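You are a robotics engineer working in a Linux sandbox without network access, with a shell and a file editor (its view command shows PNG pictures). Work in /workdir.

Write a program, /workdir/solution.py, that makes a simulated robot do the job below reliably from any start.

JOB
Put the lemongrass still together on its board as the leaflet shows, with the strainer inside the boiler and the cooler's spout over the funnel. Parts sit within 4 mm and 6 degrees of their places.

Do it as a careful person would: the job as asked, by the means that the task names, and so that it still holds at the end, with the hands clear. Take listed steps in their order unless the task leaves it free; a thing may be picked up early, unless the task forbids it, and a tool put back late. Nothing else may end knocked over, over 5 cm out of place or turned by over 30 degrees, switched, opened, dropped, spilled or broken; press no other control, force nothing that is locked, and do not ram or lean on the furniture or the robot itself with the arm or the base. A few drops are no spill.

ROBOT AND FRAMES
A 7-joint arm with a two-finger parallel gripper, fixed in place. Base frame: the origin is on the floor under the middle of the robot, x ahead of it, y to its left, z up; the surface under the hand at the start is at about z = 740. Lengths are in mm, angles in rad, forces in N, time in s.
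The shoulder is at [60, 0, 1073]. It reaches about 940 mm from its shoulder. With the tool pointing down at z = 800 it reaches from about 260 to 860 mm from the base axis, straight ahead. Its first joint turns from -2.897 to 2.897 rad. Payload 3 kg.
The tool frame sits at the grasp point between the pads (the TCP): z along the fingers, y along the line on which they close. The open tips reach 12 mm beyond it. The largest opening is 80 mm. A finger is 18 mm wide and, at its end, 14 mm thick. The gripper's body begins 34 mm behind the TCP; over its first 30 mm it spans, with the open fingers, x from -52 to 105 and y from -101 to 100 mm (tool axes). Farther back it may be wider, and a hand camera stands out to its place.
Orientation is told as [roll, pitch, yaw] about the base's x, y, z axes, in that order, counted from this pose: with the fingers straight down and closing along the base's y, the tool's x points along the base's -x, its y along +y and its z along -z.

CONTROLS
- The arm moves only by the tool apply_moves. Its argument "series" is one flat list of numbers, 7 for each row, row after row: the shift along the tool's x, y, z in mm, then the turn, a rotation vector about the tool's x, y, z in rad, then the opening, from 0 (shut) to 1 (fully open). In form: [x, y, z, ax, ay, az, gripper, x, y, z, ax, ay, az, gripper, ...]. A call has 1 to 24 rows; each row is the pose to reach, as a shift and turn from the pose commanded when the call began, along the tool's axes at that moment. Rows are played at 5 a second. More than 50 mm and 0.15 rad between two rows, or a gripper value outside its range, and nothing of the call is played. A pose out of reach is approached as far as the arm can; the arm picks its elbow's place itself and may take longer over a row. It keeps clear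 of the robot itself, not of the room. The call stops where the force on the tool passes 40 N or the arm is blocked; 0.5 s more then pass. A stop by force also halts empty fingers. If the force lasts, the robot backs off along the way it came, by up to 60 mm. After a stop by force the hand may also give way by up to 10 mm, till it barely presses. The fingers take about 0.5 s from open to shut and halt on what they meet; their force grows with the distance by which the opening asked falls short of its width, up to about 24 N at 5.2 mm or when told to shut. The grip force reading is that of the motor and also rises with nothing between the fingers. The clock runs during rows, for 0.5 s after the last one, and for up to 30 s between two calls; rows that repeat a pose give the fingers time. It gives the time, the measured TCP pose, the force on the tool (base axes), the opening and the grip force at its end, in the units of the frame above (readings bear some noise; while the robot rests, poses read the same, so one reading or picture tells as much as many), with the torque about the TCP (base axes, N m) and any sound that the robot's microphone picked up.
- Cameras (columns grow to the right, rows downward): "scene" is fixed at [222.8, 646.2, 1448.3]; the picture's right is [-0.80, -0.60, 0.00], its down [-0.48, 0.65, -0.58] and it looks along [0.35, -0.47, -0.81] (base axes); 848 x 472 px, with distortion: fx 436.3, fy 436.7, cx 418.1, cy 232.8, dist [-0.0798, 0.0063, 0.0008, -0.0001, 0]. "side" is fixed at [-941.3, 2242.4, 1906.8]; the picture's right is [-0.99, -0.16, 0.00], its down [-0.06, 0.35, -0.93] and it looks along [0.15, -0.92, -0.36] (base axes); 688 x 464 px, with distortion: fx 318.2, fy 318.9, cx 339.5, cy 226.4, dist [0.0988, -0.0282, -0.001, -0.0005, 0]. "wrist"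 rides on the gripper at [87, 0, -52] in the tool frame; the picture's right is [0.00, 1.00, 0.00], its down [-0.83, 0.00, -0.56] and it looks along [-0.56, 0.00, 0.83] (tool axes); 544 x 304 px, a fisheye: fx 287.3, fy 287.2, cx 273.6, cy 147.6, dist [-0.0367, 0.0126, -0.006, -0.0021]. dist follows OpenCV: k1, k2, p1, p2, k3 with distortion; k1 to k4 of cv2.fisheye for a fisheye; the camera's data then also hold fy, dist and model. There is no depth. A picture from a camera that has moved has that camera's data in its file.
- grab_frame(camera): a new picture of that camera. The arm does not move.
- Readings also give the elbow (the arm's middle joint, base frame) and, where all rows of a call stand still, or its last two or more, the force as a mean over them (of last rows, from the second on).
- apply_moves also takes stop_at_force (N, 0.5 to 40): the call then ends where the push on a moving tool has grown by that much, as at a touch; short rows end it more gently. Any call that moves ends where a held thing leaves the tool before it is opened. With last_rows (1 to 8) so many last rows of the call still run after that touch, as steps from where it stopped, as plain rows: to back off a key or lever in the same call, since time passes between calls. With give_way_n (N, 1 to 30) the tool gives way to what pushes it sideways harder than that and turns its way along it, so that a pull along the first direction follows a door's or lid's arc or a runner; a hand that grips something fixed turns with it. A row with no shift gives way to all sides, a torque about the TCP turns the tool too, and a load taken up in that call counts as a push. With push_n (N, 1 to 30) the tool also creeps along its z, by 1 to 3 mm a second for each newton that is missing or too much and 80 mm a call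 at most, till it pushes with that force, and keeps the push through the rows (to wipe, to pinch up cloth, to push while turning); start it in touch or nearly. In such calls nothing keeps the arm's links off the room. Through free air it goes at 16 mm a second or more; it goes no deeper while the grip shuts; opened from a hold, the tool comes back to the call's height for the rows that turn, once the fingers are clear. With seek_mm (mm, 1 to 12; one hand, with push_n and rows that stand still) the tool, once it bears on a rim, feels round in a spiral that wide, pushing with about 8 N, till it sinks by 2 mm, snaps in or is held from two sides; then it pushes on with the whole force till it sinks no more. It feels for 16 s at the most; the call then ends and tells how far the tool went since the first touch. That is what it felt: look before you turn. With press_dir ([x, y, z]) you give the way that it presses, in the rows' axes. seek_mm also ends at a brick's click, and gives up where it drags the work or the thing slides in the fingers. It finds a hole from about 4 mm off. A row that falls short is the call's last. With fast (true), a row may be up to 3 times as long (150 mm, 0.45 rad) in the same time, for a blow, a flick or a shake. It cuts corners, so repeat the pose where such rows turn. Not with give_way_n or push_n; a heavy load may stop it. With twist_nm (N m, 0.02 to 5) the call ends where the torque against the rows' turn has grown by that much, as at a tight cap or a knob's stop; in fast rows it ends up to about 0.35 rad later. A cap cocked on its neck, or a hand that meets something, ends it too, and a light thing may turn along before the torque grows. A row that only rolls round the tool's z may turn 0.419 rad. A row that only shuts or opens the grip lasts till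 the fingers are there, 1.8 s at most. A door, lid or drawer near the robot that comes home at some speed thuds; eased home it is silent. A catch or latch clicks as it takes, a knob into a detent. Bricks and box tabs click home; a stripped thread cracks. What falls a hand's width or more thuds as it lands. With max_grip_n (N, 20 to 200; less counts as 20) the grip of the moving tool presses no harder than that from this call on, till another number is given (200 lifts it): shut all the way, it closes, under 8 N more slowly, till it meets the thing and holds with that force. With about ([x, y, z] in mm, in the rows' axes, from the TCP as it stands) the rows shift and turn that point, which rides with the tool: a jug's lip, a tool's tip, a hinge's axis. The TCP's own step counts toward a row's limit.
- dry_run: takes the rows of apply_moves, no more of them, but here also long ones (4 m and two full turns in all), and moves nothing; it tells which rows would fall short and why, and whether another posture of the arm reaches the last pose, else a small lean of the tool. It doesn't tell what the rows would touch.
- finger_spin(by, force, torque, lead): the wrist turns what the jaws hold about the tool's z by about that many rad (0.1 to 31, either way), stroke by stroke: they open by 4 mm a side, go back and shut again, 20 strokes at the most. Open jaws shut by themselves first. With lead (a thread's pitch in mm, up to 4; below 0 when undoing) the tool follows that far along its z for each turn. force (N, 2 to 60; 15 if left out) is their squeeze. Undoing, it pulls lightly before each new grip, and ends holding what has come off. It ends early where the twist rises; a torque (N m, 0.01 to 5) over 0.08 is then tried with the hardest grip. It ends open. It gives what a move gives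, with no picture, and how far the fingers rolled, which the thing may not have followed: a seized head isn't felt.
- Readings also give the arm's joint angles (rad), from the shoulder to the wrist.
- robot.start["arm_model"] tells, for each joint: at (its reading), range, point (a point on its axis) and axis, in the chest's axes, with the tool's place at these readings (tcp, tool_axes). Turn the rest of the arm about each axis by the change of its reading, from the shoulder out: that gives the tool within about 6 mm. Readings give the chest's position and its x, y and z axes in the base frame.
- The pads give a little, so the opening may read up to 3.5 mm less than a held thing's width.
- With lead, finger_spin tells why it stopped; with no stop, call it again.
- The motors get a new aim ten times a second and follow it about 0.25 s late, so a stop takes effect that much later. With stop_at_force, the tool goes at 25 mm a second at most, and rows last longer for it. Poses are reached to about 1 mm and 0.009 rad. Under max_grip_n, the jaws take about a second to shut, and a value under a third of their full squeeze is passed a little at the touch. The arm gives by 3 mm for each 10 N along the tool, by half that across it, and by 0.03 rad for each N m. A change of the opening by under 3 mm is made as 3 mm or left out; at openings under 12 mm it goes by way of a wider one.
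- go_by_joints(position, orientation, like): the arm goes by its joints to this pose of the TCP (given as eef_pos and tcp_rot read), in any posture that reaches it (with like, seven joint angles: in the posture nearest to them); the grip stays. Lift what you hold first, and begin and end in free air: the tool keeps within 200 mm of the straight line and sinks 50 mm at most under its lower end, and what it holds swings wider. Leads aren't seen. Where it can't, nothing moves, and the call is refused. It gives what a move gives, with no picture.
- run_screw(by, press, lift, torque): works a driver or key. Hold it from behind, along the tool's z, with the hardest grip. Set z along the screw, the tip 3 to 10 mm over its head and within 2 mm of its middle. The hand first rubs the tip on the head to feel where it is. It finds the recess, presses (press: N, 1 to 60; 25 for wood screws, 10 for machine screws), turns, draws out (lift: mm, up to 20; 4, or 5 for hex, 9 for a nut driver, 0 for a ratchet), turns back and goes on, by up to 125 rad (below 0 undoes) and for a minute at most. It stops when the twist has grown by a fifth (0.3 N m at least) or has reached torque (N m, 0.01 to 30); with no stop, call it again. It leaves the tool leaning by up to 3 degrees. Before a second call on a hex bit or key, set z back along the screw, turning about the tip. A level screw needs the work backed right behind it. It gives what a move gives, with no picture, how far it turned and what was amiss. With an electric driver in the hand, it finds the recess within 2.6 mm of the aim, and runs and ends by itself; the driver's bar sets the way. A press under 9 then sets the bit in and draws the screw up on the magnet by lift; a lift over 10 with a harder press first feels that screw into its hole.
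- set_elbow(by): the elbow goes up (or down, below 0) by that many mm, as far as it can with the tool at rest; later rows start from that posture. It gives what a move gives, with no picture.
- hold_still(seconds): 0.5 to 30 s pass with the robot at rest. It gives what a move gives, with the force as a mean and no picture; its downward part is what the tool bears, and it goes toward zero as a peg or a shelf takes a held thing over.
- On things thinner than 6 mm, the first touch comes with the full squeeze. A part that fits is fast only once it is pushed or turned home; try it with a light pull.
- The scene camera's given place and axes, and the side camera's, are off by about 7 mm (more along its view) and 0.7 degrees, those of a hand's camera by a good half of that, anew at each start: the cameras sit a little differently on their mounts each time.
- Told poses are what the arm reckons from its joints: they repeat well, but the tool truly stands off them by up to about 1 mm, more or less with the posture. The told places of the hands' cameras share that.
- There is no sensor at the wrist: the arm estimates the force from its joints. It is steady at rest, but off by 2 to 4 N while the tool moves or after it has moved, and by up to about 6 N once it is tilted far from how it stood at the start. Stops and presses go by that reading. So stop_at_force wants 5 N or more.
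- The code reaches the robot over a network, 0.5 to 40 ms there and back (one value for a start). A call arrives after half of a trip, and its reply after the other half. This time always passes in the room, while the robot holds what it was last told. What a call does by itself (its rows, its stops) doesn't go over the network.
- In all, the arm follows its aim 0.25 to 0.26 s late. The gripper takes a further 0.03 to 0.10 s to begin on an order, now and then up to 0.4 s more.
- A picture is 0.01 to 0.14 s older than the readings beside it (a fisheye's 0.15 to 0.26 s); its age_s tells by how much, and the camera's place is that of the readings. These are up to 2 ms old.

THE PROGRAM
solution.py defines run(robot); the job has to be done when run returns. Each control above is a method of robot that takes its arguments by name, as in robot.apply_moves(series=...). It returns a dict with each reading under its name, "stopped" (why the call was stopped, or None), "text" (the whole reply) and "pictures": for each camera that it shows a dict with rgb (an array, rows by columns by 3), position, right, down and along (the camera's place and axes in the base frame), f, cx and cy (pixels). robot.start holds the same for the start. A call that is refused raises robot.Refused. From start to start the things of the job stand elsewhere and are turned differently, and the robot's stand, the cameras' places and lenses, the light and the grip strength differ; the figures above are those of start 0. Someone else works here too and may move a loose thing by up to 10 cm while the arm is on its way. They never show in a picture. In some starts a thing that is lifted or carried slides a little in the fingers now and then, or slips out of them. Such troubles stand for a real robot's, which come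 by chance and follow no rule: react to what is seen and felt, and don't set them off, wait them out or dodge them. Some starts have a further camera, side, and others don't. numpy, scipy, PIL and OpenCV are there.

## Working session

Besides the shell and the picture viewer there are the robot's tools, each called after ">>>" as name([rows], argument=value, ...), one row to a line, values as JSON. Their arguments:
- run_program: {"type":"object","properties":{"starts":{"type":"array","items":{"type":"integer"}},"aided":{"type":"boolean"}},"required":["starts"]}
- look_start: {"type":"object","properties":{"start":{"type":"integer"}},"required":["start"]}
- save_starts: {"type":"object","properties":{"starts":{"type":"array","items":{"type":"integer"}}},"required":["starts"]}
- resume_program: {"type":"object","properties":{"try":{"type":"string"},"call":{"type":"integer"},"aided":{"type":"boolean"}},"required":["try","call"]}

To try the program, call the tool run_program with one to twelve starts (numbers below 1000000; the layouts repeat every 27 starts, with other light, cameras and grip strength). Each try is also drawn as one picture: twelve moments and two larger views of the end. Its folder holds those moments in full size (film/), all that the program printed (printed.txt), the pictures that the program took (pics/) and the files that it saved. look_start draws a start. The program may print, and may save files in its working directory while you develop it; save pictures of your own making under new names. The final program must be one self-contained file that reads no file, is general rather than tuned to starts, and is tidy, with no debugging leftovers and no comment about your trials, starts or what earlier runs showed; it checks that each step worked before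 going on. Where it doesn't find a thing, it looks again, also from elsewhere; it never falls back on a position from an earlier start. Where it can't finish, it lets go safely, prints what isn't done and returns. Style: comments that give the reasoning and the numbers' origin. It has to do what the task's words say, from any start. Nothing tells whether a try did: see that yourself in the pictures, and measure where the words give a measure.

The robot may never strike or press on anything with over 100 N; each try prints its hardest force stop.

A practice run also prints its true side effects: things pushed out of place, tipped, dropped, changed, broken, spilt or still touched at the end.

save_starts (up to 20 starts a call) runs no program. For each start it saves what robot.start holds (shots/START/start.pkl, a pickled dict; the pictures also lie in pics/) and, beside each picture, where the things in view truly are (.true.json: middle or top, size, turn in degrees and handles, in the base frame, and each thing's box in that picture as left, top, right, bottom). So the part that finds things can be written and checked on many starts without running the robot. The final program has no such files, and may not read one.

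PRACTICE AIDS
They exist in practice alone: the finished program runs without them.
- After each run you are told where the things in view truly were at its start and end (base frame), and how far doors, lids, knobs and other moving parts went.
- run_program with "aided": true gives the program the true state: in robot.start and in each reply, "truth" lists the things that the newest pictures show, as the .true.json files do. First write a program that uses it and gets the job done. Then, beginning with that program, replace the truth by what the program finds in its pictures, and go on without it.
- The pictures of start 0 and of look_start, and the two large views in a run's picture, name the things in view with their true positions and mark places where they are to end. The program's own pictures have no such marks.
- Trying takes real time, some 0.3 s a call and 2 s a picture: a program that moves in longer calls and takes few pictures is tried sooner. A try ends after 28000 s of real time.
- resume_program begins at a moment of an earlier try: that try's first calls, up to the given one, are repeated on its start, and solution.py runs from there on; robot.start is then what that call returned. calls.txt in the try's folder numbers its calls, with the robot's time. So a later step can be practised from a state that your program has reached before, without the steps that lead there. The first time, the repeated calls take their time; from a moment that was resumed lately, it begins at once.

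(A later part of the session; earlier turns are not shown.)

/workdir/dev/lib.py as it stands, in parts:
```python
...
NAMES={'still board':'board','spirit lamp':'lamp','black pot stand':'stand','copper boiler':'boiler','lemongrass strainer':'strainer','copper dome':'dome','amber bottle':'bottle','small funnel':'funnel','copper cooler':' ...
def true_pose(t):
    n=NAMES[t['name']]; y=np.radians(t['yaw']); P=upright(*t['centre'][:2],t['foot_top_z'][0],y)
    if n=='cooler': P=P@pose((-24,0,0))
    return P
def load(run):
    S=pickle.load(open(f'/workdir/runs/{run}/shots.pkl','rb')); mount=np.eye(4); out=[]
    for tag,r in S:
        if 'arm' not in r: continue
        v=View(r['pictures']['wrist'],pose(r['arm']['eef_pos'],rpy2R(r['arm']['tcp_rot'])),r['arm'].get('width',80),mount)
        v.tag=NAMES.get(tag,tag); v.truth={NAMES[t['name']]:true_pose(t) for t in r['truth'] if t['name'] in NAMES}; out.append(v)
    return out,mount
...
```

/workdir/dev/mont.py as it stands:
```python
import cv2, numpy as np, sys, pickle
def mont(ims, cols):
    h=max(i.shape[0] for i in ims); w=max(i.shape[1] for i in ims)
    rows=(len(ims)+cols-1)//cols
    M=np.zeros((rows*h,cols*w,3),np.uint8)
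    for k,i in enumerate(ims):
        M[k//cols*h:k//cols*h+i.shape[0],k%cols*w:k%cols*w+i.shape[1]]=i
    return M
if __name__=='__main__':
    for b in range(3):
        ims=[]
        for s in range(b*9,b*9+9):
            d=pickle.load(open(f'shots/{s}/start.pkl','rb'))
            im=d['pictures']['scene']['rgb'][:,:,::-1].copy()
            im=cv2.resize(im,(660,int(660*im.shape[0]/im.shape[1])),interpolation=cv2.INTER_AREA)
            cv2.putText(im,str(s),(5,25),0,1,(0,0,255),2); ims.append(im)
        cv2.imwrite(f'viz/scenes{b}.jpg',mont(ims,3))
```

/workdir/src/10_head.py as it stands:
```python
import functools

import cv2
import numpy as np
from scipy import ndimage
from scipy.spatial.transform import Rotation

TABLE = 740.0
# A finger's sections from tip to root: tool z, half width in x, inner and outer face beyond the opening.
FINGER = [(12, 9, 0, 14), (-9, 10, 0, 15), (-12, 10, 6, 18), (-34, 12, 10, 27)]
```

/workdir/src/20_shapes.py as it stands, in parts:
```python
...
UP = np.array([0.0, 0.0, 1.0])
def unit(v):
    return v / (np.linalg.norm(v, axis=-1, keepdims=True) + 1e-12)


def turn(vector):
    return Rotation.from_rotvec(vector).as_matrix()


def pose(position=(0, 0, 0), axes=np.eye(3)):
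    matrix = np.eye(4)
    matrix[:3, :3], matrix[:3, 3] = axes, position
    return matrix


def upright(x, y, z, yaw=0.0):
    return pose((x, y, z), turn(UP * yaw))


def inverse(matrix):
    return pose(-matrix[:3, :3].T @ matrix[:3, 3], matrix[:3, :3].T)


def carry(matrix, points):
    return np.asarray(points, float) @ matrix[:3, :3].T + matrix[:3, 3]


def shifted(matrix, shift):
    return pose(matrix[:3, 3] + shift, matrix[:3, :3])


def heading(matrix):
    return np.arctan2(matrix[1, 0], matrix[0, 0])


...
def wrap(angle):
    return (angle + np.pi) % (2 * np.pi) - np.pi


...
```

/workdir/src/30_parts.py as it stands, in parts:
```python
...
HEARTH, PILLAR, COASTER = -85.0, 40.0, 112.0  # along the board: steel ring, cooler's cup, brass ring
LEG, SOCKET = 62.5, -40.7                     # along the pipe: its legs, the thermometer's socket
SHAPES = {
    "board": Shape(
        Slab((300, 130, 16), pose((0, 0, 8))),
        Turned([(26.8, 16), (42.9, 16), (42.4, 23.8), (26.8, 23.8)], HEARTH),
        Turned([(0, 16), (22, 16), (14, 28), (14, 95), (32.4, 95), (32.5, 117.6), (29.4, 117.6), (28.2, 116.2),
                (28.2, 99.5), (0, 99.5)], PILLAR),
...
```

View /workdir/viz/a.jpg

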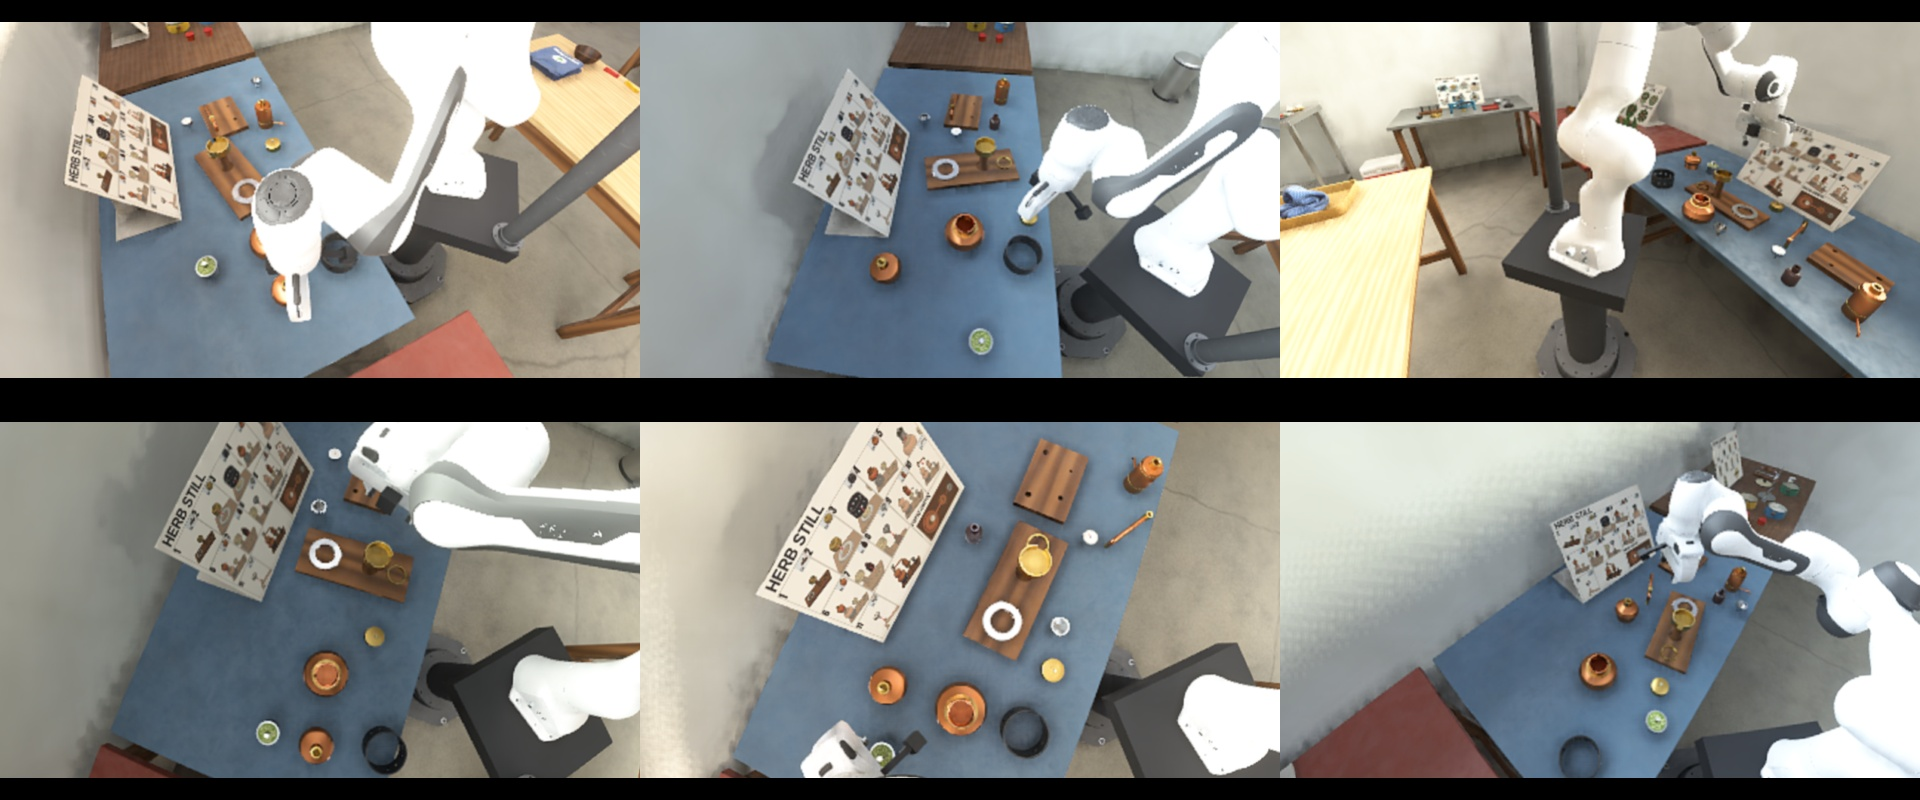

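```bash
cd /workdir; python3 - <<'E'
s=open('src/20_shapes.py').read()
s=s.replace('''def pose(position=(0, 0, 0), axes=np.eye(3)):
    matrix = np.eye(4)
    matrix[:3, :3], matrix[:3, 3] = axes, position
    return matrix
''','''def about(axis, angle):
    """The turn (or a stack of turns) about the x, y or z axis."""
    return turn(np.multiply.outer(angle, np.eye(3)[axis]))


def pose(position=(0, 0, 0), axes=np.eye(3)):
    matrix = np.zeros(np.broadcast_shapes(np.shape(position)[:-1], np.shape(axes)[:-2]) + (4, 4))
    matrix[..., :3, :3], matrix[..., :3, 3], matrix[..., 3, 3] = axes, position, 1.0
    return matrix
''')
s=s.replace("return pose((x, y, z), turn(UP * yaw))","return pose((x, y, z), about(2, yaw))")
s=s.replace('''    return pose(matrix[:3, 3] + shift, matrix[:3, :3])
''','''    return pose(matrix[..., :3, 3] + shift, matrix[..., :3, :3])


def apart(first, second):
    """Distance and angle between poses."""
    trace = (first[..., :3, :3] * second[..., :3, :3]).sum((-2, -1))
    return np.linalg.norm(first[..., :3, 3] - second[..., :3, 3], axis=-1), np.arccos(np.clip((trace - 1) / 2, -1, 1))
''')
open('src/20_shapes.py','w').write(s)
E
cat > src/50_arm.py <<'E'

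# ----------------------------------------------------------------------------
# The arm: where it reaches, what room it needs, and moving it.
# ----------------------------------------------------------------------------

# Link lengths as in robot.start["arm_model"].  The elbow is reckoned to stay in the upright
# plane through shoulder and wrist, so the third joint is left out.
SHOULDER = np.array([60.0, 0.0, 1073.0])
UPPER_ARM, FOREARM, HAND = np.array([[82.5, 0, 316], [-82.5, 0, 384], [-88, 0, 207]])
HANGING = np.diag([-1.0, 1.0, -1.0])  # the tool's axes at zero roll, pitch and yaw
# Well inside the true ranges: the elbow is kept from locking straight (0.47), and the
# wrist from lining up with the forearm (0), where the arm would swing round.
JOINT_LIMITS = np.array([[-1.9, 2.1], [-1.3, 1.6], [0.72, 2.9], [-1.7, 1.7], [0.33, 2.9], [-3.5, 1.93]])


def tool_axes(roll, pitch, yaw):
    return about(2, yaw) @ about(1, pitch) @ about(0, roll) @ HANGING


def limbs(joints):
    """For rows of joint angles: the elbows, the wrists' frames and the tool's poses."""
    base, shoulder, elbow, forearm, wrist, roll = joints.T
    upper = about(2, base) @ about(1, shoulder)
    lower = upper @ about(1, elbow)
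    twisted = lower @ about(2, forearm)
    hand = twisted @ about(1, wrist)
    elbows = SHOULDER + upper @ UPPER_ARM
    wrists = elbows + lower @ FOREARM
    return elbows, pose(wrists, twisted), pose(wrists + hand @ HAND, hand @ about(2, roll))


def joints_for(tools):
    """Joint angles for a stack of tool poses, and how far inside their limits they are (rad)."""
    axes, along = tools[:, :3, :3], tools[:, :3, 2]
    flange = tools[:, :3, 3] - SHOULDER - HAND[2] * along
    sideways = unit(flange - (flange * along).sum(1, keepdims=True) * along)
    upper, lower = np.linalg.norm([UPPER_ARM, FOREARM], axis=1)
    kinks = np.arctan2(UPPER_ARM[0], UPPER_ARM[2]), np.arctan2(-FOREARM[0], FOREARM[2])
    for _ in range(8):  # the wrist stands off the tool's axis, to a side that depends on the last joint
        x, y, z = (flange + HAND[0] * sideways).T
        span = np.sqrt(x * x + y * y + z * z)
        base = np.arctan2(y, x)
        rise = np.arccos(np.clip((upper ** 2 + span ** 2 - lower ** 2) / (2 * upper * span), -1, 1))
        shoulder = np.arctan2(np.hypot(x, y), z) - rise - kinks[0]
        elbow = np.arccos(np.clip((span ** 2 - upper ** 2 - lower ** 2) / (2 * upper * lower), -1, 1)) + sum(kinks)
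        rest = about(1, -shoulder - elbow) @ about(2, -base) @ axes
        roll = wrap(np.arctan2(rest[:, 2, 1], -rest[:, 2, 0]) + np.pi / 4) - np.pi / 4
        sideways = -(axes @ about(2, -roll))[:, :, 0]
    joints = np.stack([base, shoulder, elbow, np.arctan2(rest[:, 1, 2], rest[:, 0, 2]),
                       np.arccos(np.clip(rest[:, 2, 2], -1, 1)), roll], 1)
    spare = np.minimum(joints - JOINT_LIMITS[:, 0], JOINT_LIMITS[:, 1] - joints).min(1)
    return joints, np.where(apart(limbs(joints)[2], tools)[0] < 1, spare, -1.0)


def straight(start, end, count=40):
    share = np.linspace(0, 1, count)[:, None]
    spin = Rotation.from_matrix(end[:3, :3] @ start[:3, :3].T).as_rotvec()
    return pose(start[:3, 3] + share * (end - start)[:3, 3], turn(share * spin) @ start[:3, :3])


def swung(start, end, count=40):
    """The way between two poses with all joints turning evenly, which keeps them in range."""
    return limbs(np.linspace(*joints_for(np.array([start, end]))[0], count))[2]


def balls(low, high, radius):
    """Balls (x, y, z, radius) that fill a box."""
    lines = [np.linspace(a + radius, b - radius, int(np.ceil((b - a - 2 * radius) / (1.3 * radius))) + 1)
             if b - a > 2 * radius else [(a + b) / 2] for a, b in zip(low, high)]
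    return np.stack(np.meshgrid(*lines, [radius]), -1).reshape(-1, 4)


# The hand in the tool's frame, measured from pictures of it.
HAND_BALLS = np.vstack([
    balls((-22, -102, -52), (22, 102, -34), 9),     # the body's face
    balls((-28, -102, -85), (28, 102, -50), 17),
    balls((-32, -104, -125), (32, 104, -70), 27),
    balls((-56, -18, -86), (-28, 18, -45), 10),     # the box on its back
    balls((78, -18, -88), (115, 18, -49), 10),      # the camera
    balls((30, -14, -104), (90, 14, -68), 14),      # and its stalk
    balls((-70, -70, -160), (70, 70, -112), 24),    # the flange
    balls((-50, -50, -300), (50, 50, -130), 50)])


def finger_balls(opening):
    sections = np.vstack([np.linspace(a, b, 3) for a, b in zip(FINGER, FINGER[1:])])
    return np.array([(x * half, side * (opening / 2 + y), z, 0) for z, half, *ys in sections
                     for x in (-1, 0, 1) for y in ys for side in (-1, 1)])


def gaps(centres, radii, things):
    """For each row of balls, the least distance to the table and to things (shape, pose)."""
    least = np.minimum(centres[..., 2] - TABLE - radii, 60.0)
    for shape, place in things:
        near = ((centres - carry(place, shape.middle)) ** 2).sum(-1) < (shape.radius + radii + 40) ** 2
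        if near.any():
            distance = shape.distance(carry(inverse(place), centres[near])) - np.broadcast_to(radii, near.shape)[near]
            least[near] = np.minimum(least[near], distance)
    return least.min(-1)


def riding_gaps(tools, riders, things):
    """Gaps of balls that ride with each of a stack of poses."""
    return gaps(riders[:, :3] @ tools[:, :3, :3].transpose(0, 2, 1) + tools[:, None, :3, 3], riders[:, 3], things)


def arm_gaps(tools, things):
    """Gaps of the hand's body, the wrist and the forearm, whose flank runs along its left."""
    elbows, wrists, _ = limbs(joints_for(tools)[0])
    forearm = np.linspace(elbows, wrists[:, :3, 3], 8, axis=1)
    flank = forearm[:, 4:] + 70 * wrists[:, None, :3, 1]
    return np.minimum(riding_gaps(tools, HAND_BALLS, things), gaps(np.hstack([forearm, flank]), 62.0, things))


class Arm:
    """Plays paths of tool poses, and keeps the newest readings."""

    def __init__(self, robot):
        self.robot, self.opening = robot, 80.0
        self.read(robot.start)

    def read(self, reply):
        self.tool = pose(reply["eef_pos"], tool_axes(*reply["tcp_rot"]))
        self.width, self.joints = reply["width"], np.array(reply["joint angles"])
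        self.force, self.stopped = np.array(reply["contact_force"]), reply["stopped"]

    def play(self, tools, **options):
        """One call.  Its rows count from the measured pose, which also makes up for a steady sag."""
        steps = inverse(self.tool) @ tools
        rows = np.column_stack([steps[:, :3, 3], Rotation.from_matrix(steps[:, :3, :3]).as_rotvec(),
                                np.full(len(steps), self.opening / 80)])
        self.read(self.robot.apply_moves(series=rows.ravel().tolist(), **options))
        off, turned = apart(self.tool, tools[-1])
        return not self.stopped and off < 4 and turned < 0.04

    def follow(self, path, stride=28.0, **options):
        """Go along a path, easing in and out so that nothing held is jerked; True if it got there."""
        lengths, angles = apart(path[1:], path[:-1])
        progress = np.append(0, np.cumsum(np.maximum(lengths / stride, angles / 0.08) + 1e-6))
        calls = int(progress[-1] // 21) + 1
        share = np.linspace(0, 1, int(progress[-1] / calls) + 3)[1:]
        eased = np.append(share * share * (3 - 2 * share), 1.0)  # the last row twice, to settle
        for call in range(calls):
            marks = np.minimum((call + eased) / calls * progress[-1], progress[-1])
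            places = np.stack([np.interp(marks, progress, line) for line in path[:, :3, 3].T], 1)
            axes = Slerp(progress, Rotation.from_matrix(path[:, :3, :3]))(marks).as_matrix()
            if not self.play(pose(places, axes), **options):
                return False
        return True

    def slide_to(self, tool, **options):
        return self.follow(straight(self.tool, tool), **options)

    def creep_to(self, tool, stride, force):
        """Go slowly and stop at a touch; True if there was none."""
        while True:
            rows = int(apart(self.tool, tool)[0] / stride) + 1
            if not self.play(straight(self.tool, tool, rows + 1)[1:25], stop_at_force=force):
                return False
            if rows <= 24:
                return True

    def set_fingers(self, opening):
        self.opening = float(np.clip(opening, 0, 80))
        self.play(np.array([self.tool] * 3))
E
sed -i 's/import Rotation$/import Rotation, Slerp/' src/10_head.py
cat > src/60_plan.py <<'E'

# ----------------------------------------------------------------------------
# Choosing grips and ways.
# ----------------------------------------------------------------------------

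SPINS = pose(axes=about(2, np.radians(np.arange(0, 360, 15))))
STANDOFF = 80.0  # from this far back the camera looks straight at what the fingers will take
LIFT = 45.0      # draws a stem out of the drilled block with room to spare


@functools.cache
def grips(name):
    """Ways to hold a part: the tool's poses in the part's frame, the widths, and how awkward they are."""
    found = []
    for rank, (height, width, aside) in enumerate(PARTS[name].holds):
        for pitch in np.radians(np.arange(-40, 41, 10)):
            # A leaning finger's corner reaches lower than its end does upright.
            raised = FINGER[0][0] * (np.cos(pitch) - 1) + FINGER[0][1] * abs(np.sin(pitch))
            across = name == "pipe" and rank == 0  # the pipe's tube is taken across, but may be leant over
            for roll in np.radians(np.arange(-40, 41, 10) if across else [0]):
                for spin in SPINS[::12] if across else SPINS:
                    for y in {aside, -aside}:
                        grip = spin @ pose((0, y, height + raised), tool_axes(roll, pitch, 0))
                        if name == "pipe" and not across:
                            grip = shifted(grip, (SOCKET, 0, 0))
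                        found.append((grip, width, 4 * abs(pitch) + 6 * abs(roll) + 2 * rank))
    return tuple(np.array(column) for column in zip(*found))


def opening_for(width):
    return width + 18  # 9 mm a side: more than a first look is ever off


def backed(tools, distance):
    return tools @ pose((0, 0, -distance))


def strain(tools, width, rise, own, others):
    """How badly each tool pose suits for taking or leaving a part; infinite where it won't do.

    The hand comes and goes along its own axis when empty, and straight up or down by `rise` when loaded.
    """
    cost = np.zeros(len(tools))
    stations = [(tools, own), (backed(tools, STANDOFF / 2), own), (backed(tools, STANDOFF), own),
                (shifted(tools, UP * rise / 2), []), (shifted(tools, UP * rise), [])]
    for station, _ in stations:
        spare = joints_for(station)[1]
        cost = np.maximum(cost, np.where(spare < 0, np.inf, np.exp(-spare / 0.15)))
    tight = np.zeros(len(tools))
    for station, part in stations:
        alive = np.flatnonzero(np.isfinite(cost))
        if not len(alive):
            break
        fingers = finger_balls(opening_for(width))
        body, tips = arm_gaps(station[alive], others), riding_gaps(station[alive], fingers, others)
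        itself = riding_gaps(station[alive], np.vstack([fingers, HAND_BALLS]), part)
        tight[alive] = np.maximum(tight[alive], 6 * np.exp(-body / 10) + 3 * np.exp(-tips / 4))
        cost[alive[(body < 3) | (tips < 1) | (itself < 0.5)]] = np.inf
    return cost + tight


def best_goal(name, grip, width, goals, others):
    """Of a stack of poses for a part, the one that suits a grip best, and its cost."""
    cost = strain(goals @ grip, width, PARTS[name].rise, [], others)
    return goals[cost.argmin()], cost.min()


def best_grip(name, place, goals, others, later=None):
    """The grip and width that suit best both for taking a part and for leaving it at a goal; or None."""
    tools, widths, cost = grips(name)
    cost = cost.copy()
    for width in set(widths):
        cost[widths == width] += strain(place @ tools[widths == width], width, LIFT, [(SHAPES[name], place)], others)
    best, least, tried = None, np.inf, {}
    for k in np.argsort(cost):
        if cost[k] >= least:
            break
        # Where any spin will do for a goal, grips that differ only by their spin fare alike there.
        kind = (widths[k], *np.round(tools[k][2], 3), round(tools[k][:3, 1] @ tools[k][:3, 3])) if PARTS[name].round else k
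        if kind not in tried:
            tried[kind] = best_goal(name, tools[k], widths[k], goals, later or others)[1]
        if cost[k] + tried[kind] < least:
            best, least = (tools[k], widths[k]), cost[k] + tried[kind]
    return best


def route(start, end, riders, things):
    """Legs of a way between two poses that keeps the arm and what rides with it clear; or None.

    Out of a tight spot it goes up and towards the robot, and comes no nearer to things than it was.
    """
    def room(path):
        return np.minimum(arm_gaps(path, things), riding_gaps(path, riders, things))

    def exits(tool):
        need = min(room(tool[None])[0] - 3, ROOM)
        inward = unit((SHOULDER - tool[:3, 3]) * [1, 1, 0])
        found = []
        for rise in (0, 40, 80, 130, 190, 260):
            for pull in (0, 70, 160):
                out = shifted(tool, rise * UP + pull * inward)
                if not rise + pull or joints_for(out[None])[1][0] >= 0:
                    found.append((np.hypot(rise, pull), out))
        return found, functools.cache(lambda k: room(straight(tool, found[k][1], 12)).min() >= need
                                      and room(found[k][1][None])[0] >= ROOM)

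    (outs, out_clear), (ins, in_clear) = exits(start), exits(end)
    for _, a, b in sorted((outs[a][0] + ins[b][0], a, b) for a in range(len(outs)) for b in range(len(ins))):
        if out_clear(a) and in_clear(b):
            middle = swung(outs[a][1], ins[b][1], 60)
            if room(middle).min() >= ROOM - 5:
                legs = [straight(start, outs[a][1]), middle, straight(ins[b][1], end)]
                return [leg for leg in legs if max(apart(leg[0], leg[-1])) > 1e-3]
    return None
E
cat >> src/30_parts.py <<'E'

# on: what the part rests on.  seat: where its foot is in that thing's frame.
# rise: how far above its seat it is clear of all that it enters, with some 12 mm to spare.
# holds: where the fingers take it (height of the TCP, width, distance from its axis), best first.
Part = collections.namedtuple("Part", "on seat rise round holds")
PARTS = {  # in the leaflet's order
    "lamp": Part("board", (HEARTH, 0, 16), 22, True, [(23, 49.5, 0)]),
    "stand": Part("board", (HEARTH, 0, 16), 48, True, [(42, 3, 46.5)]),
    "boiler": Part("stand", (0, 0, 43.5), 24, True, [(76.5, 55, 0)]),
    "strainer": Part("boiler", (0, 0, 40.5), 54, True, [(57.5, 12, 0)]),
    "dome": Part("boiler", (0, 0, 61.6), 54, True, [(77.5, 24, 0)]),
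    "bottle": Part("board", (COASTER, 0, 16), 22, True, [(55, 19, 0)]),
    "funnel": Part("bottle", (0, 0, 42.5), 30, True, [(34, 40, 0)]),
    "cooler": Part("board", (PILLAR, 0, 99.5), 32, False, [(74, 53.6, 0), (102.5, 24, 0)]),
    "pipe": Part("dome", (LEG, 0, 66), 30, False, [(35, 11.4, 0), (59, 16, 0)]),
    "thermometer": Part("pipe", (SOCKET, 0, 38), 34, True, [(31, 36, 0)]),
}
E
sed -i 's/^import functools/import collections\nimport functools/' src/10_head.py; echo "ROOM = 25.0" >> src/10_head.py
cat > dev/layouts.py <<'E'
from lib import *
import json,time
def layout(s):
    T={}
    for f in glob.glob(f'/workdir/shots/{s}/pics/*.true.json')+glob.glob(f'/workdir/shots/{s+27}/pics/*.true.json'):
        for t in json.load(open(f))['things']:
            if t['name'] in NAMES: T.setdefault(NAMES[t['name']],true_pose(t))
    for run in glob.glob(f'/workdir/runs/*_start{s+27}/shots.pkl'):
        for tag,r in pickle.load(open(run,'rb'))[:10]:
            for t in r['truth']:
                if t['name'] in NAMES: T.setdefault(NAMES[t['name']],true_pose(t))
    return T
def goal(at,n):
    p=PARTS[n]; return upright(*carry(at[p.on] if n!='pipe' else upright(*at['dome'][:3,3],heading(at['board'])),p.seat),heading(at['board']))
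if __name__=='__main__':
  for s in (map(int,sys.argv[1:]) if sys.argv[1:] else range(27)):
    at=layout(s); out=[]; t0=time.time()
    miss=[n for n in SHAPES if n not in at]
    if 'board' not in at: print(s,'no board'); continue
    for n,p in PARTS.items():
        g=goal(at,n); goals=g@SPINS if p.round else g[None]
        if n in at:
            others=[(SHAPES[m],q) for m,q in at.items() if m!=n]
            b=best_grip(n,at[n],goals,others)
            if b is None: out.append(n[:4]+':NONE')
            else:
                grip,w=b; G,c=best_goal(n,grip,w,goals,others)
                pick=at[n]@grip; c0=strain(pick[None],w,LIFT,[],others)[0]
                riders=np.vstack([finger_balls(w),np.c_[carry(inverse(grip),SHAPES[n].skin[::3]),np.zeros(len(SHAPES[n].skin[::3]))]])
                r=route(shifted(pick,UP*LIFT),shifted(G@grip,UP*p.rise),riders,others)
                tl=np.degrees(np.arccos(-grip[2,2]))
                if tl>1 or c0>2 or c>3.5 or r is None or w!=p.holds[0][1]: out.append(f'{n[:4]}:{tl:.0f}/{c0:.1f}/{c:.1f}'+('' if r else ' NOROUTE')+('*' if w!=p.holds[0][1] else ''))
        at[n]=g
    print(s,'miss',[m[:4] for m in miss],' '.join(out),'%.0fs'%(time.time()-t0))
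E
cd dev; time python3 layouts.py
```

```text
0 miss [] stan:10/0.3/0.6 bott:10/0.5/0.6 ther:30/4.4/0.1 3s
1 miss [] lamp:20/0.5/1.4 stan:10/0.4/0.6 bott:20/0.0/1.0 funn:NONE pipe:10/0.2/0.0* ther:20/0.3/0.1 3s
2 miss [] lamp:10/1.0/1.6 bott:10/0.3/0.6 funn:10/0.2/0.3 pipe:NONE ther:10/0.4/0.1 2s
3 miss [] boil:10/0.3/0.0 bott:10/0.1/0.8 funn:10/0.9/0.4 pipe:10/0.7/0.2 ther:10/0.2/0.1 4s
4 miss ['leaf'] lamp:10/0.5/1.5 stra:10/0.1/0.6 dome:10/0.3/0.0 bott:10/0.1/0.6 funn:10/1.2/0.3 ther:NONE 2s
5 miss [] stan:10/0.3/0.6 boil:10/0.2/0.0 bott:10/0.3/0.6 funn:10/0.7/0.4 pipe:40/1.0/0.1* 3s
6 miss [] lamp:10/0.6/1.5 stan:10/0.3/0.6 bott:30/0.0/1.1 funn:40/1.2/0.8 ther:20/0.9/0.1 3s
7 miss [] dome:30/0.3/0.0 bott:30/0.2/1.4 2s
8 miss [] lamp:20/0.6/1.5 stan:10/0.3/0.7 bott:10/0.1/0.8 funn:30/3.2/0.1 pipe:10/0.8/0.1 ther:10/0.5/0.1 3s
9 miss [] lamp:20/0.5/1.4 stra:10/0.5/0.7 bott:20/0.8/0.7 funn:10/0.5/1.1 pipe:0/0.7/0.0* 5s
10 miss ['leaf'] lamp:10/1.1/1.5 bott:30/0.1/1.4 pipe:10/0.3/0.0 ther:NONE 2s
11 miss [] lamp:20/0.7/1.5 stan:10/0.5/0.6 bott:30/0.9/0.2 funn:10/0.3/0.3 cool:10/0.2/0.0 3s
12 miss ['leaf'] lamp:10/0.2/1.7 stan:10/0.2/0.7 stra:10/0.9/0.7 bott:20/0.3/0.3 funn:10/0.3/0.4 cool:30/0.6/0.2 ther:10/2.8/0.1 3s
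13 miss ['bloc', 'leaf'] lamp:10/0.7/1.6 stan:10/0.5/0.6 stra:10/0.2/0.6 bott:10/0.2/0.7 funn:10/0.3/0.4 ther:10/1.0/0.1 3s
14 miss ['bloc', 'leaf'] lamp:10/1.5/1.6 boil:10/0.1/0.0 bott:10/0.1/1.0 funn:20/0.9/0.2 ther:20/0.3/0.1 4s
15 miss ['bloc', 'leaf'] stra:10/0.2/0.6 dome:10/0.1/0.0 bott:10/0.0/0.7 pipe:30/0.5/0.2 2s
16 miss ['leaf'] lamp:10/0.5/1.6 stan:10/0.2/0.6 bott:10/0.0/0.7 funn:10/1.3/0.3 pipe:10/1.0/0.0 ther:10/0.4/0.1 3s
17 miss ['leaf'] lamp:10/1.2/2.3 stan:10/0.1/1.0 bott:10/0.1/0.7 funn:10/0.1/0.3 cool:10/0.4/0.0 3s
18 miss ['bloc', 'leaf'] dome:10/0.4/0.0 bott:10/0.1/0.7 funn:10/0.2/0.3 3s
19 miss ['bloc', 'leaf'] lamp:10/1.0/1.6 dome:20/0.2/0.0 bott:10/0.5/0.7 funn:10/0.7/0.4 cool:10/0.2/0.0 ther:40/1.0/0.1 2s
20 miss ['bloc'] lamp:20/0.7/1.4 dome:20/0.3/0.0 bott:30/0.4/0.2 funn:20/0.3/0.3 pipe:10/0.5/0.1 3s
21 miss ['leaf'] lamp:10/1.1/1.7 stan:10/0.7/0.7 stra:10/0.4/0.7 bott:20/0.6/0.3 funn:10/0.2/0.4 cool:10/0.3/0.1 ther:20/0.8/0.1 2s
22 miss ['bloc', 'leaf'] stra:30/0.3/0.7 bott:NONE pipe:20/0.4/0.0* 2s
23 miss ['bloc', 'leaf'] stan:10/0.3/0.6 bott:20/0.1/0.3 pipe:10/0.6/0.1 2s
24 miss ['bloc', 'leaf'] dome:10/0.5/0.0 bott:20/0.1/0.5 pipe:10/0.2/0.0* ther:30/1.7/0.1 4s
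25 miss ['bloc', 'leaf'] lamp:10/1.0/1.7 bott:10/0.2/0.7 pipe:10/0.1/0.1* 3s
26 miss ['bloc'] lamp:10/1.1/1.6 boil:10/0.1/0.0 stra:20/0.9/0.7 bott:40/0.1/2.8 funn:10/3.2/1.9 ther:10/0.8/0.1 4s/workdir/dev/layouts.py:31: RuntimeWarning: invalid value encountered in arccos
  tl=np.degrees(np.arccos(-grip[2,2]))

real	1m20.534s
user	1m20.156s
sys	0m0.442s
```

```bash
cd /workdir/dev; cat > why.py <<'E'
from layouts import *
for s,name in [(int(a.split(':')[0]),a.split(':')[1]) for a in sys.argv[1:]]:
    at=layout(s); at0=dict(at)
    for n in PARTS:
        if n==name: break
        at[n]=goal(at,n)
    tools,widths,cost=grips(name); P=at[name]; g=goal(at,name)
    rel=P[:3,3]-SHOULDER; print(s,name,'r %.0f az %.0f yaw %.0f z %.0f'%(np.hypot(*rel[:2]),np.degrees(np.arctan2(rel[1],rel[0])),np.degrees(heading(P)),P[2,3]),'goal r %.0f az %.0f yaw %.0f'%(np.hypot(*(g[:2,3]-SHOULDER[:2])),np.degrees(np.arctan2(g[1,3],g[0,3]-60)),np.degrees(heading(g))))
    print('   near',[(m,int(np.linalg.norm((q-P)[:2,3]))) for m,q in at.items() if m!=name and np.linalg.norm((q-P)[:2,3])<260])
    def ok(place,A,own,rise):
        o=[(SHAPES[m],q) for m,q in A.items() if m!=name]; c=np.zeros(len(tools))
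        for w in set(widths): c[widths==w]=strain(place@tools[widths==w],w,rise,[(SHAPES[name],place)] if own else [],o)
        return np.isfinite(c)
    tl=np.round(np.degrees(np.arccos(np.clip(-tools[:,2,2],-1,1))))
    for lab,m in (('free',ok(P,{},1,LIFT)),('early',ok(P,at0,1,LIFT)),('late',ok(P,at,1,LIFT)),('place',ok(g,at,0,PARTS[name].rise))):
        print('   ',lab,m.sum(),sorted(set(tl[m].astype(int).tolist())))
E
python3 why.py 1:funnel 2:pipe 4:thermometer 10:thermometer 22:bottle 26:bottle 0:thermometer 8:funnel
```

```text
1 funnel r 872 az 15 yaw -153 z 740 goal r 525 az 16 yaw -121
   near [('lamp', 251), ('stand', 251), ('boiler', 251), ('strainer', 251), ('dome', 251), ('pipe', 134), ('thermometer', 138), ('block', 165)]
    free 3 [30, 40]
    early 0 []
    late 0 []
    place 50 [0, 10, 20, 30, 40]
2 pipe r 884 az 15 yaw -33 z 740 goal r 640 az 28 yaw -44
   near [('bottle', 193), ('funnel', 193), ('cooler', 244), ('block', 145), ('leaflet', 259)]
    free 17 [20, 30, 40]
    early 13 [20, 30, 40]
    late 3 [30, 40]
    place 257 [0, 10, 14, 20, 22, 28, 30, 31, 36, 40, 41, 44, 48, 54]
4 thermometer r 751 az 40 yaw -138 z 740 goal r 649 az 41 yaw -45
   near [('board', 107), ('lamp', 110), ('stand', 110), ('boiler', 110), ('strainer', 110), ('dome', 110), ('bottle', 180), ('funnel', 180), ('cooler', 127), ('pipe', 101)]
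    free 107 [0, 10, 20, 30, 40]
    early 50 [0, 10, 20, 30, 40]
    late 0 []
    place 153 [0, 10, 20, 30, 40]
10 thermometer r 806 az 38 yaw 52 z 740 goal r 663 az 44 yaw -142
   near [('board', 218), ('lamp', 139), ('stand', 139), ('boiler', 139), ('strainer', 139), ('dome', 139), ('cooler', 257), ('pipe', 197)]
    free 55 [10, 20, 30, 40]
    early 49 [10, 20, 30, 40]
    late 0 []
    place 148 [0, 10, 20, 30, 40]
22 bottle r 460 az -16 yaw 99 z 740 goal r 780 az -10 yaw 3
   near [('board', 215), ('lamp', 131), ('stand', 131), ('boiler', 131), ('strainer', 131), ('dome', 131), ('thermometer', 156)]
    free 105 [10, 20, 30, 40]
    early 103 [10, 20, 30, 40]
    late 12 [10, 20, 30, 40]
    place 2 [0]
26 bottle r 544 az 18 yaw 139 z 740 goal r 349 az 32 yaw -147
   near [('board', 144), ('lamp', 129), ('stand', 129), ('boiler', 129), ('strainer', 129), ('dome', 129), ('funnel', 214), ('cooler', 253), ('pipe', 184), ('thermometer', 73)]
    free 135 [0, 10, 20, 30, 40]
    early 133 [0, 10, 20, 30, 40]
    late 60 [0, 10, 20, 30, 40]
    place 2 [40]
0 thermometer r 868 az 7 yaw -102 z 740 goal r 608 az 28 yaw -31
   near [('bottle', 191), ('funnel', 191), ('block', 124), ('leaflet', 237)]
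    free 4 [30, 40]
    early 0 []
    late 1 [30]
    place 163 [0, 10, 20, 30, 40]
8 funnel r 409 az 42 yaw 176 z 740 goal r 550 az 26 yaw -48
   near [('board', 125), ('lamp', 126), ('stand', 126), ('boiler', 126), ('strainer', 126), ('dome', 126), ('bottle', 193), ('thermometer', 220)]
    free 97 [10, 20, 30, 40]
    early 44 [10, 20, 30, 40]
    late 4 [30, 40]
    place 83 [0, 10, 20, 30, 40]
```

```bash
cd /workdir; cat > dev/build.sh <<'E'
#!/bin/bash
# usage: build.sh [extra dev files]  -> solution.py
cd /workdir; cat src/*.py "$@" > solution.py; python3 -c "import ast;ast.parse(open('solution.py').read())" && wc -l solution.py
E
chmod +x dev/build.sh; cat > dev/t_arm.py <<'E'

def run(robot):
    arm=Arm(robot); f=open('log.txt','w')
    def P(r,az,z,tilt,tdir=0,rel=0):
        a=np.radians(az); y=a+np.radians(tdir)
        R=about(2,y)@about(1,-np.radians(tilt))@about(2,np.radians(rel))@HANGING
        return pose((60+r*np.cos(a),r*np.sin(a),z),R)
    def go(*a,how='s'):
        T=P(*a); ok=arm.slide_to(T) if how=='s' else arm.follow(swung(arm.tool,T))
        q,sp=joints_for(T[None]); e=apart(arm.tool,T)
        print(a,ok,'%.1f %.3f'%e,np.round(arm.joints,2),'model',np.round(q[0],2),'%.2f'%sp[0],file=f)
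    def reset():
        q=joints_for(arm.tool[None])[0][0]; like=np.insert(q,2,0)
        try:
            r=robot.go_by_joints(position=arm.tool[:3,3].tolist(),orientation=Rotation.from_matrix(arm.tool[:3,:3]@HANGING).as_euler('xyz').tolist(),like=like.tolist()); arm.read(r)
            print('reset',np.round(arm.joints,2),r['t'],r['text'][:100],file=f)
        except robot.Refused as e: print('refused',e,file=f)
    go(450,-5,1000,0,how='j')
    for a in [(350,-5,900,0),(350,-5,900,10),(350,-5,900,20),(350,-5,900,30),(350,-5,900,30,20),(350,-5,900,30,-20),(350,-5,900,0),(450,-5,1000,0)]: go(*a)
    reset()
    go(600,-25,1000,0,how='j'); go(780,-25,950,20,0,how='j')
    for a in [(850,-25,900,30),(850,-25,900,40),(850,-25,900,50),(850,-25,900,50,20),(850,-25,900,50,40),(850,-25,900,45,-30),(850,-25,900,30),(862,-25,900,30),(870,-25,900,30),(876,-25,900,30),(780,-25,950,20)]: go(*a)
    reset()
    for a in [(500,20,1100,0,0,180),(500,60,1100,0,0,-100),(400,60,1100,30,90,0),(700,-20,1100,30,-90,180),(450,0,1000,0,0,90),(450,0,1000,0,0,0)]: go(*a,how='j')
    reset()
E
dev/build.sh dev/t_arm.py
```

```text
743 solution.py
```

>>> run_program(starts=[0], aided=true)

```text
start 0: the program ran to its end; ended at 104 s after 38 calls; force stops 0; side effects: none; picture: runs/010_start0/film.png
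truly, at the start (base frame, mm): still board middle [653.0, 249.0, 799.0], turned -31.0 degrees; spirit lamp middle [590.0, 92.0, 758.0], turned 11.0 degrees; black pot stand middle [267.0, 380.0, 764.0], turned 24.0 degrees; copper boiler middle [446.0, 410.0, 780.0], turned -34.0 degrees; lemongrass strainer middle [561.0, 537.0, 771.0], turned 27.0 degrees; copper dome middle [349.0, 515.0, 781.0], turned 166.0 degrees; amber bottle middle [409.0, 167.0, 769.0], turned 70.0 degrees; small funnel middle [789.0, -179.0, 758.0], turned -13.0 degrees; copper cooler middle [639.0, -4.0, 791.0], turned -168.0 degrees; copper pipe middle [851.0, 59.0, 773.0], turned -40.0 degrees; thermometer middle [921.0, 107.0, 756.0], turned -102.0 degrees
truly, at the end (base frame, mm): still board middle [653.0, 249.0, 799.0], turned -31.0 degrees; spirit lamp middle [590.0, 92.0, 758.0], turned 11.0 degrees; black pot stand middle [267.0, 380.0, 764.0], turned 24.0 degrees; copper boiler middle [446.0, 410.0, 780.0], turned -34.0 degrees; lemongrass strainer middle [561.0, 537.0, 771.0], turned 27.0 degrees; copper dome middle [349.0, 515.0, 781.0], turned 166.0 degrees; amber bottle middle [409.0, 167.0, 769.0], turned 70.0 degrees; small funnel middle [789.0, -179.0, 758.0], turned -13.0 degrees; copper cooler middle [639.0, -4.0, 791.0], turned -168.0 degrees; copper pipe middle [851.0, 59.0, 773.0], turned -40.0 degrees; thermometer middle [921.0, 107.0, 756.0], turned -102.0 degrees; drilled block middle [824.0, 29.0, 748.0], turned -40.0 degrees
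```

```bash
cd /workdir; cat runs/010_start0/log.txt
```

```text
(450, -5, 1000, 0) True 0.6 0.006 [ 0.19 -0.2  -0.27  2.49 -0.08  0.85  0.05] model [-0.09 -0.2   2.49  0.    0.85  0.  ] 0.41
(350, -5, 900, 0) True 1.1 0.007 [ 0.15 -0.26 -0.27  2.88 -0.13  0.52  0.1 ] model [-0.09 -0.26  2.88  0.    0.52  0.  ] 0.02
(350, -5, 900, 10) True 0.1 0.005 [ 0.09 -0.3  -0.23  2.99 -0.22  0.27  0.16] model [-0.09 -0.29  2.99 -0.    0.27  0.  ] -0.09
(350, -5, 900, 20) True 0.5 0.005 [ 0.15 -0.27 -0.49  3.02 -0.88  0.04  0.61] model [-0.09 -0.03  2.56  0.    0.26 -0.  ] -1.00
(350, -5, 900, 30) True 0.7 0.007 [ 0.56 -0.26 -0.95  2.83 -2.2   0.06  1.85] model [-0.09 -0.13  2.68 -0.    0.06  0.  ] -1.00
(350, -5, 900, 30, 20) True 0.8 0.003 [ 0.96 -0.3  -1.43  2.74 -2.37 -0.09  1.59] model [-0.03 -0.16  2.72  1.12  0.16 -1.37] -1.00
(350, -5, 900, 30, -20) True 0.5 0.006 [ 0.52 -0.35 -0.83  2.92 -1.82  0.31  1.84] model [-0.14 -0.16  2.72 -1.12  0.16  1.37] -1.00
(350, -5, 900, 0) True 0.7 0.006 [ 0.86 -0.46 -1.09  2.84 -0.71  0.65  0.5 ] model [-0.09 -0.26  2.88  0.    0.52  0.  ] 0.02
(450, -5, 1000, 0) True 1.1 0.005 [ 1.05 -0.43 -1.11  2.46 -0.48  0.94  0.36] model [-0.09 -0.2   2.49  0.    0.85  0.  ] 0.41
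reset [-0.08 -0.19 -0.01  2.49 -0.    0.84  0.  ] 21.9 t: 21.9
eef_pos: [509.2, -39.7, 999.1]
tcp_rot: [-0.001, 0.0, -0.084]
contact_force: [0.8, 0.4, 0.1]
(600, -25, 1000, 0) True 0.6 0.006 [-0.26  0.23 -0.19  1.96  0.04  0.95 -0.03] model [-0.44  0.23  1.96  0.    0.95  0.  ] 0.62
(780, -25, 950, 20, 0) True 1.5 0.006 [-0.32  0.7  -0.14  1.48  0.15  0.63 -0.08] model [-0.44  0.69  1.49  0.    0.62  0.  ] 0.29
(850, -25, 900, 30) True 0.5 0.004 [-0.35  0.97 -0.12  1.2   0.17  0.45 -0.09] model [-0.44  0.97  1.21  0.    0.45  0.  ] 0.12
(850, -25, 900, 40) True 0.4 0.004 [-0.37  0.95 -0.07  1.33  0.19  0.17 -0.14] model [-0.44  0.95  1.33  0.    0.16  0.  ] -0.17
(850, -25, 900, 50) True 0.5 0.002 [-0.42  0.97  0.    1.39  0.2  -0.1  -0.18] model [-0.44  1.28  0.47 -0.    0.52  0.  ] -1.00
(850, -25, 900, 50, 20) True 0.7 0.006 [-0.86  1.06  0.57  1.38 -0.07  0.02 -0.6 ] model [-0.39  0.99  1.13  0.97  0.28 -1.15] -1.00
(850, -25, 900, 50, 40) True 0.4 0.004 [-1.06  1.23  0.9   1.25 -0.17  0.36 -1.  ] model [-0.48  0.99  1.17  1.16  0.6  -1.62] 0.27
(850, -25, 900, 45, -30) True 1.4 0.007 [ 0.1   1.14 -0.75  1.29  0.3   0.28  0.64] model [-0.43  0.96  1.22 -1.    0.44  1.35] 0.11
(850, -25, 900, 30) True 1.0 0.007 [-0.31  0.98 -0.18  1.2   0.27  0.46 -0.15] model [-0.44  0.97  1.21  0.    0.45  0.  ] 0.12
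(862, -25, 900, 30) True 1.0 0.005 [-0.31  1.03 -0.19  1.1   0.26  0.5  -0.13] model [-0.44  1.02  1.11  0.    0.49  0.  ] 0.16
(870, -25, 900, 30) True 0.6 0.006 [-0.32  1.08 -0.19  1.02  0.26  0.54 -0.12] model [-0.44  1.06  1.03  0.    0.53 -0.  ] 0.20
(876, -25, 900, 30) True 0.8 0.004 [-0.32  1.11 -0.2   0.96  0.26  0.57 -0.11] model [-0.44  1.1   0.97  0.    0.56  0.  ] 0.23
(780, -25, 950, 20) True 0.3 0.009 [-0.25  0.7  -0.23  1.49  0.23  0.62 -0.13] model [-0.44  0.69  1.49  0.    0.62  0.  ] 0.29
reset [-0.43  0.68 -0.01  1.49 -0.    0.61  0.  ] 48.3 t: 48.3
eef_pos: [766.9, -329.3, 950.2]
tcp_rot: [-0.009, -0.352, -0.431]
contact_force: [-1.2, 2.2,
(500, 20, 1100, 0, 0, 180) True 0.4 0.003 [-0.34 -0.21  0.65  2.17  0.14  1.14 -3.25] model [ 0.35 -0.16  2.18  0.    1.12 -3.14] 0.36
(500, 60, 1100, 0, 0, -100) True 1.1 0.006 [-0.31 -0.54  1.19  2.15  0.53  1.25  1.34] model [ 1.05 -0.16  2.18  0.    1.12  1.75] 0.18
(400, 60, 1100, 30, 90, 0) True 0.6 0.006 [ 0.41 -0.45  0.36  2.44  0.67  1.37 -2.11] model [ 0.83 -0.42  2.45  0.53  1.28 -2.  ] 0.45
(700, -20, 1100, 30, -90, 180) True 0.8 0.004 [-0.12  0.52 -0.13  1.31 -0.46  1.4  -1.35] model [-0.21  0.52  1.31 -0.52  1.42 -1.32] 0.59
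(450, 0, 1000, 0, 0, 90) True 1.6 0.005 [-0.05 -0.2   0.04  2.49  0.01  0.85 -1.58] model [ 0.   -0.2   2.49  0.    0.85 -1.57] 0.41
(450, 0, 1000, 0, 0, 0) True 0.7 0.004 [-0.18 -0.2   0.18  2.49  0.05  0.84 -0.04] model [ 0.   -0.2   2.49  0.    0.85  0.  ] 0.41
reset [-0.   -0.2   0.    2.49  0.    0.84 -0.  ] 104.1 t: 104.1
eef_pos: [510.6, -0.0, 999.7]
tcp_rot: [0.002, -0.002, 0.0]
contact_force: [-1.1, 1.4, -1.0
```

```bash
cd /workdir; python3 - <<'E'
s=open('src/50_arm.py').read()
a=s.index('# Link lengths'); b=s.index('def straight(')
s=s[:a]+'''# From robot.start["arm_model"]: the links' lengths, and the wrist's place behind and beside the TCP.
SHOULDER = np.array([60.0, 0.0, 1073.0])
UPPER_ARM, FOREARM, WRIST_BACK, WRIST_ASIDE = 326.6, 392.8, 207.0, 88.0
FOREARM_KINK = 0.21                   # between the forearm's own axis and the line from elbow to wrist
HANGING = np.diag([-1.0, 1.0, -1.0])  # the tool's axes at zero roll, pitch and yaw

Posture = collections.namedtuple("Posture", "elbow wrist left roll spare")


def tool_axes(roll, pitch, yaw):
    return about(2, yaw) @ about(1, pitch) @ about(0, roll) @ HANGING


def tool_angles(tool):
    return Rotation.from_matrix(tool[:3, :3] @ HANGING).as_euler("xyz")


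def posture(tools):
    """Roughly how the arm stands for a stack of tool poses; spare is below 0 where it should not go."""
    along = tools[:, :3, 2]
    flange = tools[:, :3, 3] - SHOULDER - WRIST_BACK * along
    outward = unit(flange - dot(flange, along)[:, None] * along)
    wrist = flange - WRIST_ASIDE * outward
    span, way = np.linalg.norm(wrist, axis=1), unit(wrist)
    # The arm's plane settles between the upright one and the one that holds the tool's axis.
    left = unit(np.cross(outward, along) + unit(np.cross(UP, way)))
    corner = np.arccos(np.clip((span ** 2 + FOREARM ** 2 - UPPER_ARM ** 2) / (2 * span * FOREARM), -1, 1))
    elbow = wrist + FOREARM * (np.sin(corner)[:, None] * np.cross(way, left) - np.cos(corner)[:, None] * way)
    bend = np.arctan2(dot(way, outward), dot(way, along)) - corner - FOREARM_KINK
    roll = wrap(np.arctan2(dot(outward, tools[:, :3, 1]), -dot(outward, tools[:, :3, 0])) + np.pi / 4) - np.pi / 4
    # The true limits are a span of 212 to 719 mm, a bend from -0.58 and a roll of -3.65 to 2.08.
    spare = np.min([(712 - span) / 80, (span - 235) / 120, bend, roll + 3.45, 1.88 - roll], axis=0)
    return Posture(SHOULDER + elbow, SHOULDER + wrist, left, roll, spare)


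'''+s[b:]
a=s.index('def swung('); b=s.index('def balls(')
s=s[:a]+'''def swung(start, end, count=60):
    """A way round the shoulder on which the last joint turns evenly, so that it stays in range."""
    ends = []
    for tool, last_joint in zip((start, end), posture(np.array([start, end])).roll):
        x, y, z = tool[:3, 3] - WRIST_BACK * tool[:3, 2] - SHOULDER
        roll, pitch, yaw = tool_angles(tool)
        guess = np.arctan2(y, x) - last_joint
        ends.append([np.arctan2(y, x), np.hypot(x, y), z, roll, pitch, guess + wrap(yaw - guess)])
    bearing, radius, height, *angles = np.linspace(*ends, count).T
    axes = tool_axes(*angles)
    flange = SHOULDER + np.stack([radius * np.cos(bearing), radius * np.sin(bearing), height], 1)
    return pose(flange + WRIST_BACK * axes[:, :, 2], axes)


'''+s[b:]
s=s.replace('''    elbows, wrists, _ = limbs(joints_for(tools)[0])
    forearm = np.linspace(elbows, wrists[:, :3, 3], 8, axis=1)
    flank = forearm[:, 4:] + 70 * wrists[:, None, :3, 1]
''','''    arm = posture(tools)
    forearm = np.linspace(arm.elbow, arm.wrist, 8, axis=1)
    flank = forearm[:, 4:] + 70 * arm.left[:, None]
''')
open('src/50_arm.py','w').write(s)
s=open('src/20_shapes.py').read()
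s=s.replace('''def turn(vector):''','''def dot(first, second):
    return (first * second).sum(-1)


def turn(vector):''')
open('src/20_shapes.py','w').write(s)
s=open('src/60_plan.py').read()
s=s.replace("spare = joints_for(station)[1]","spare = posture(station).spare").replace("joints_for(out[None])[1][0] >= 0","posture(out[None]).spare[0] >= 0")
s=s.replace("middle = swung(outs[a][1], ins[b][1], 60)\n            if room(middle).min() >= ROOM - 5:","middle = swung(outs[a][1], ins[b][1])\n            if posture(middle).spare.min() > -0.05 and room(middle).min() >= ROOM - 5:")
s=s.replace("np.exp(-spare / 0.15)","2 * np.exp(-spare / 0.15)").replace("for pitch in np.radians(np.arange(-40, 41, 10))","for pitch in np.radians(np.arange(-50, 51, 10))")
open('src/60_plan.py','w').write(s)
s=open('src/30_parts.py').read()
s=s.replace("[(55, 19, 0)]","[(56, 19, 0), (63, 19, 0)]")
open('src/30_parts.py','w').write(s)
s=open('dev/layouts.py').read()
s=s.replace("tl=np.degrees(np.arccos(-grip[2,2]))","tl=np.degrees(np.arccos(min(1,-grip[2,2])))").replace("if tl>1 or","if tl>21 or")
open('dev/layouts.py','w').write(s)
E
cd dev; time python3 layouts.py
```

```text
0 miss [] ther:30/4.6/0.1 3s
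1 miss [] funn:NONE pipe:10/0.5/0.0* 2s
2 miss [] pipe:NONE 2s
3 miss []  4s
4 miss ['leaf'] ther:NONE 2s
5 miss [] pipe:NONE 2s
6 miss [] funn:40/1.5/1.7 3s
7 miss [] dome:30/0.4/0.0 2s
8 miss [] funn:0/2.2/0.6 3s
9 miss []  4s
10 miss ['leaf'] ther:50/5.7/0.2 4s
11 miss []  3s
12 miss ['leaf'] ther:20/4.3/0.1 3s
13 miss ['bloc', 'leaf']  2s
14 miss ['bloc', 'leaf']  3s
15 miss ['bloc', 'leaf'] pipe:30/1.2/0.2 2s
16 miss ['leaf']  3s
17 miss ['leaf']  3s
18 miss ['bloc', 'leaf']  3s
19 miss ['bloc', 'leaf'] ther:NONE 2s
20 miss ['bloc']  2s
21 miss ['leaf']  2s
22 miss ['bloc', 'leaf'] stra:30/0.5/0.7 bott:0/0.7/4.3 pipe:20/1.1/0.0* 2s
23 miss ['bloc', 'leaf']  2s
24 miss ['bloc', 'leaf'] pipe:10/0.2/0.0* ther:40/1.6/0.1 3s
25 miss ['bloc', 'leaf'] pipe:10/0.3/0.0* 2s
26 miss ['bloc'] bott:0/0.6/4.4 funn:0/4.4/1.1 4s
real	1m14.956s
user	1m17.238s
sys	0m0.435s
```

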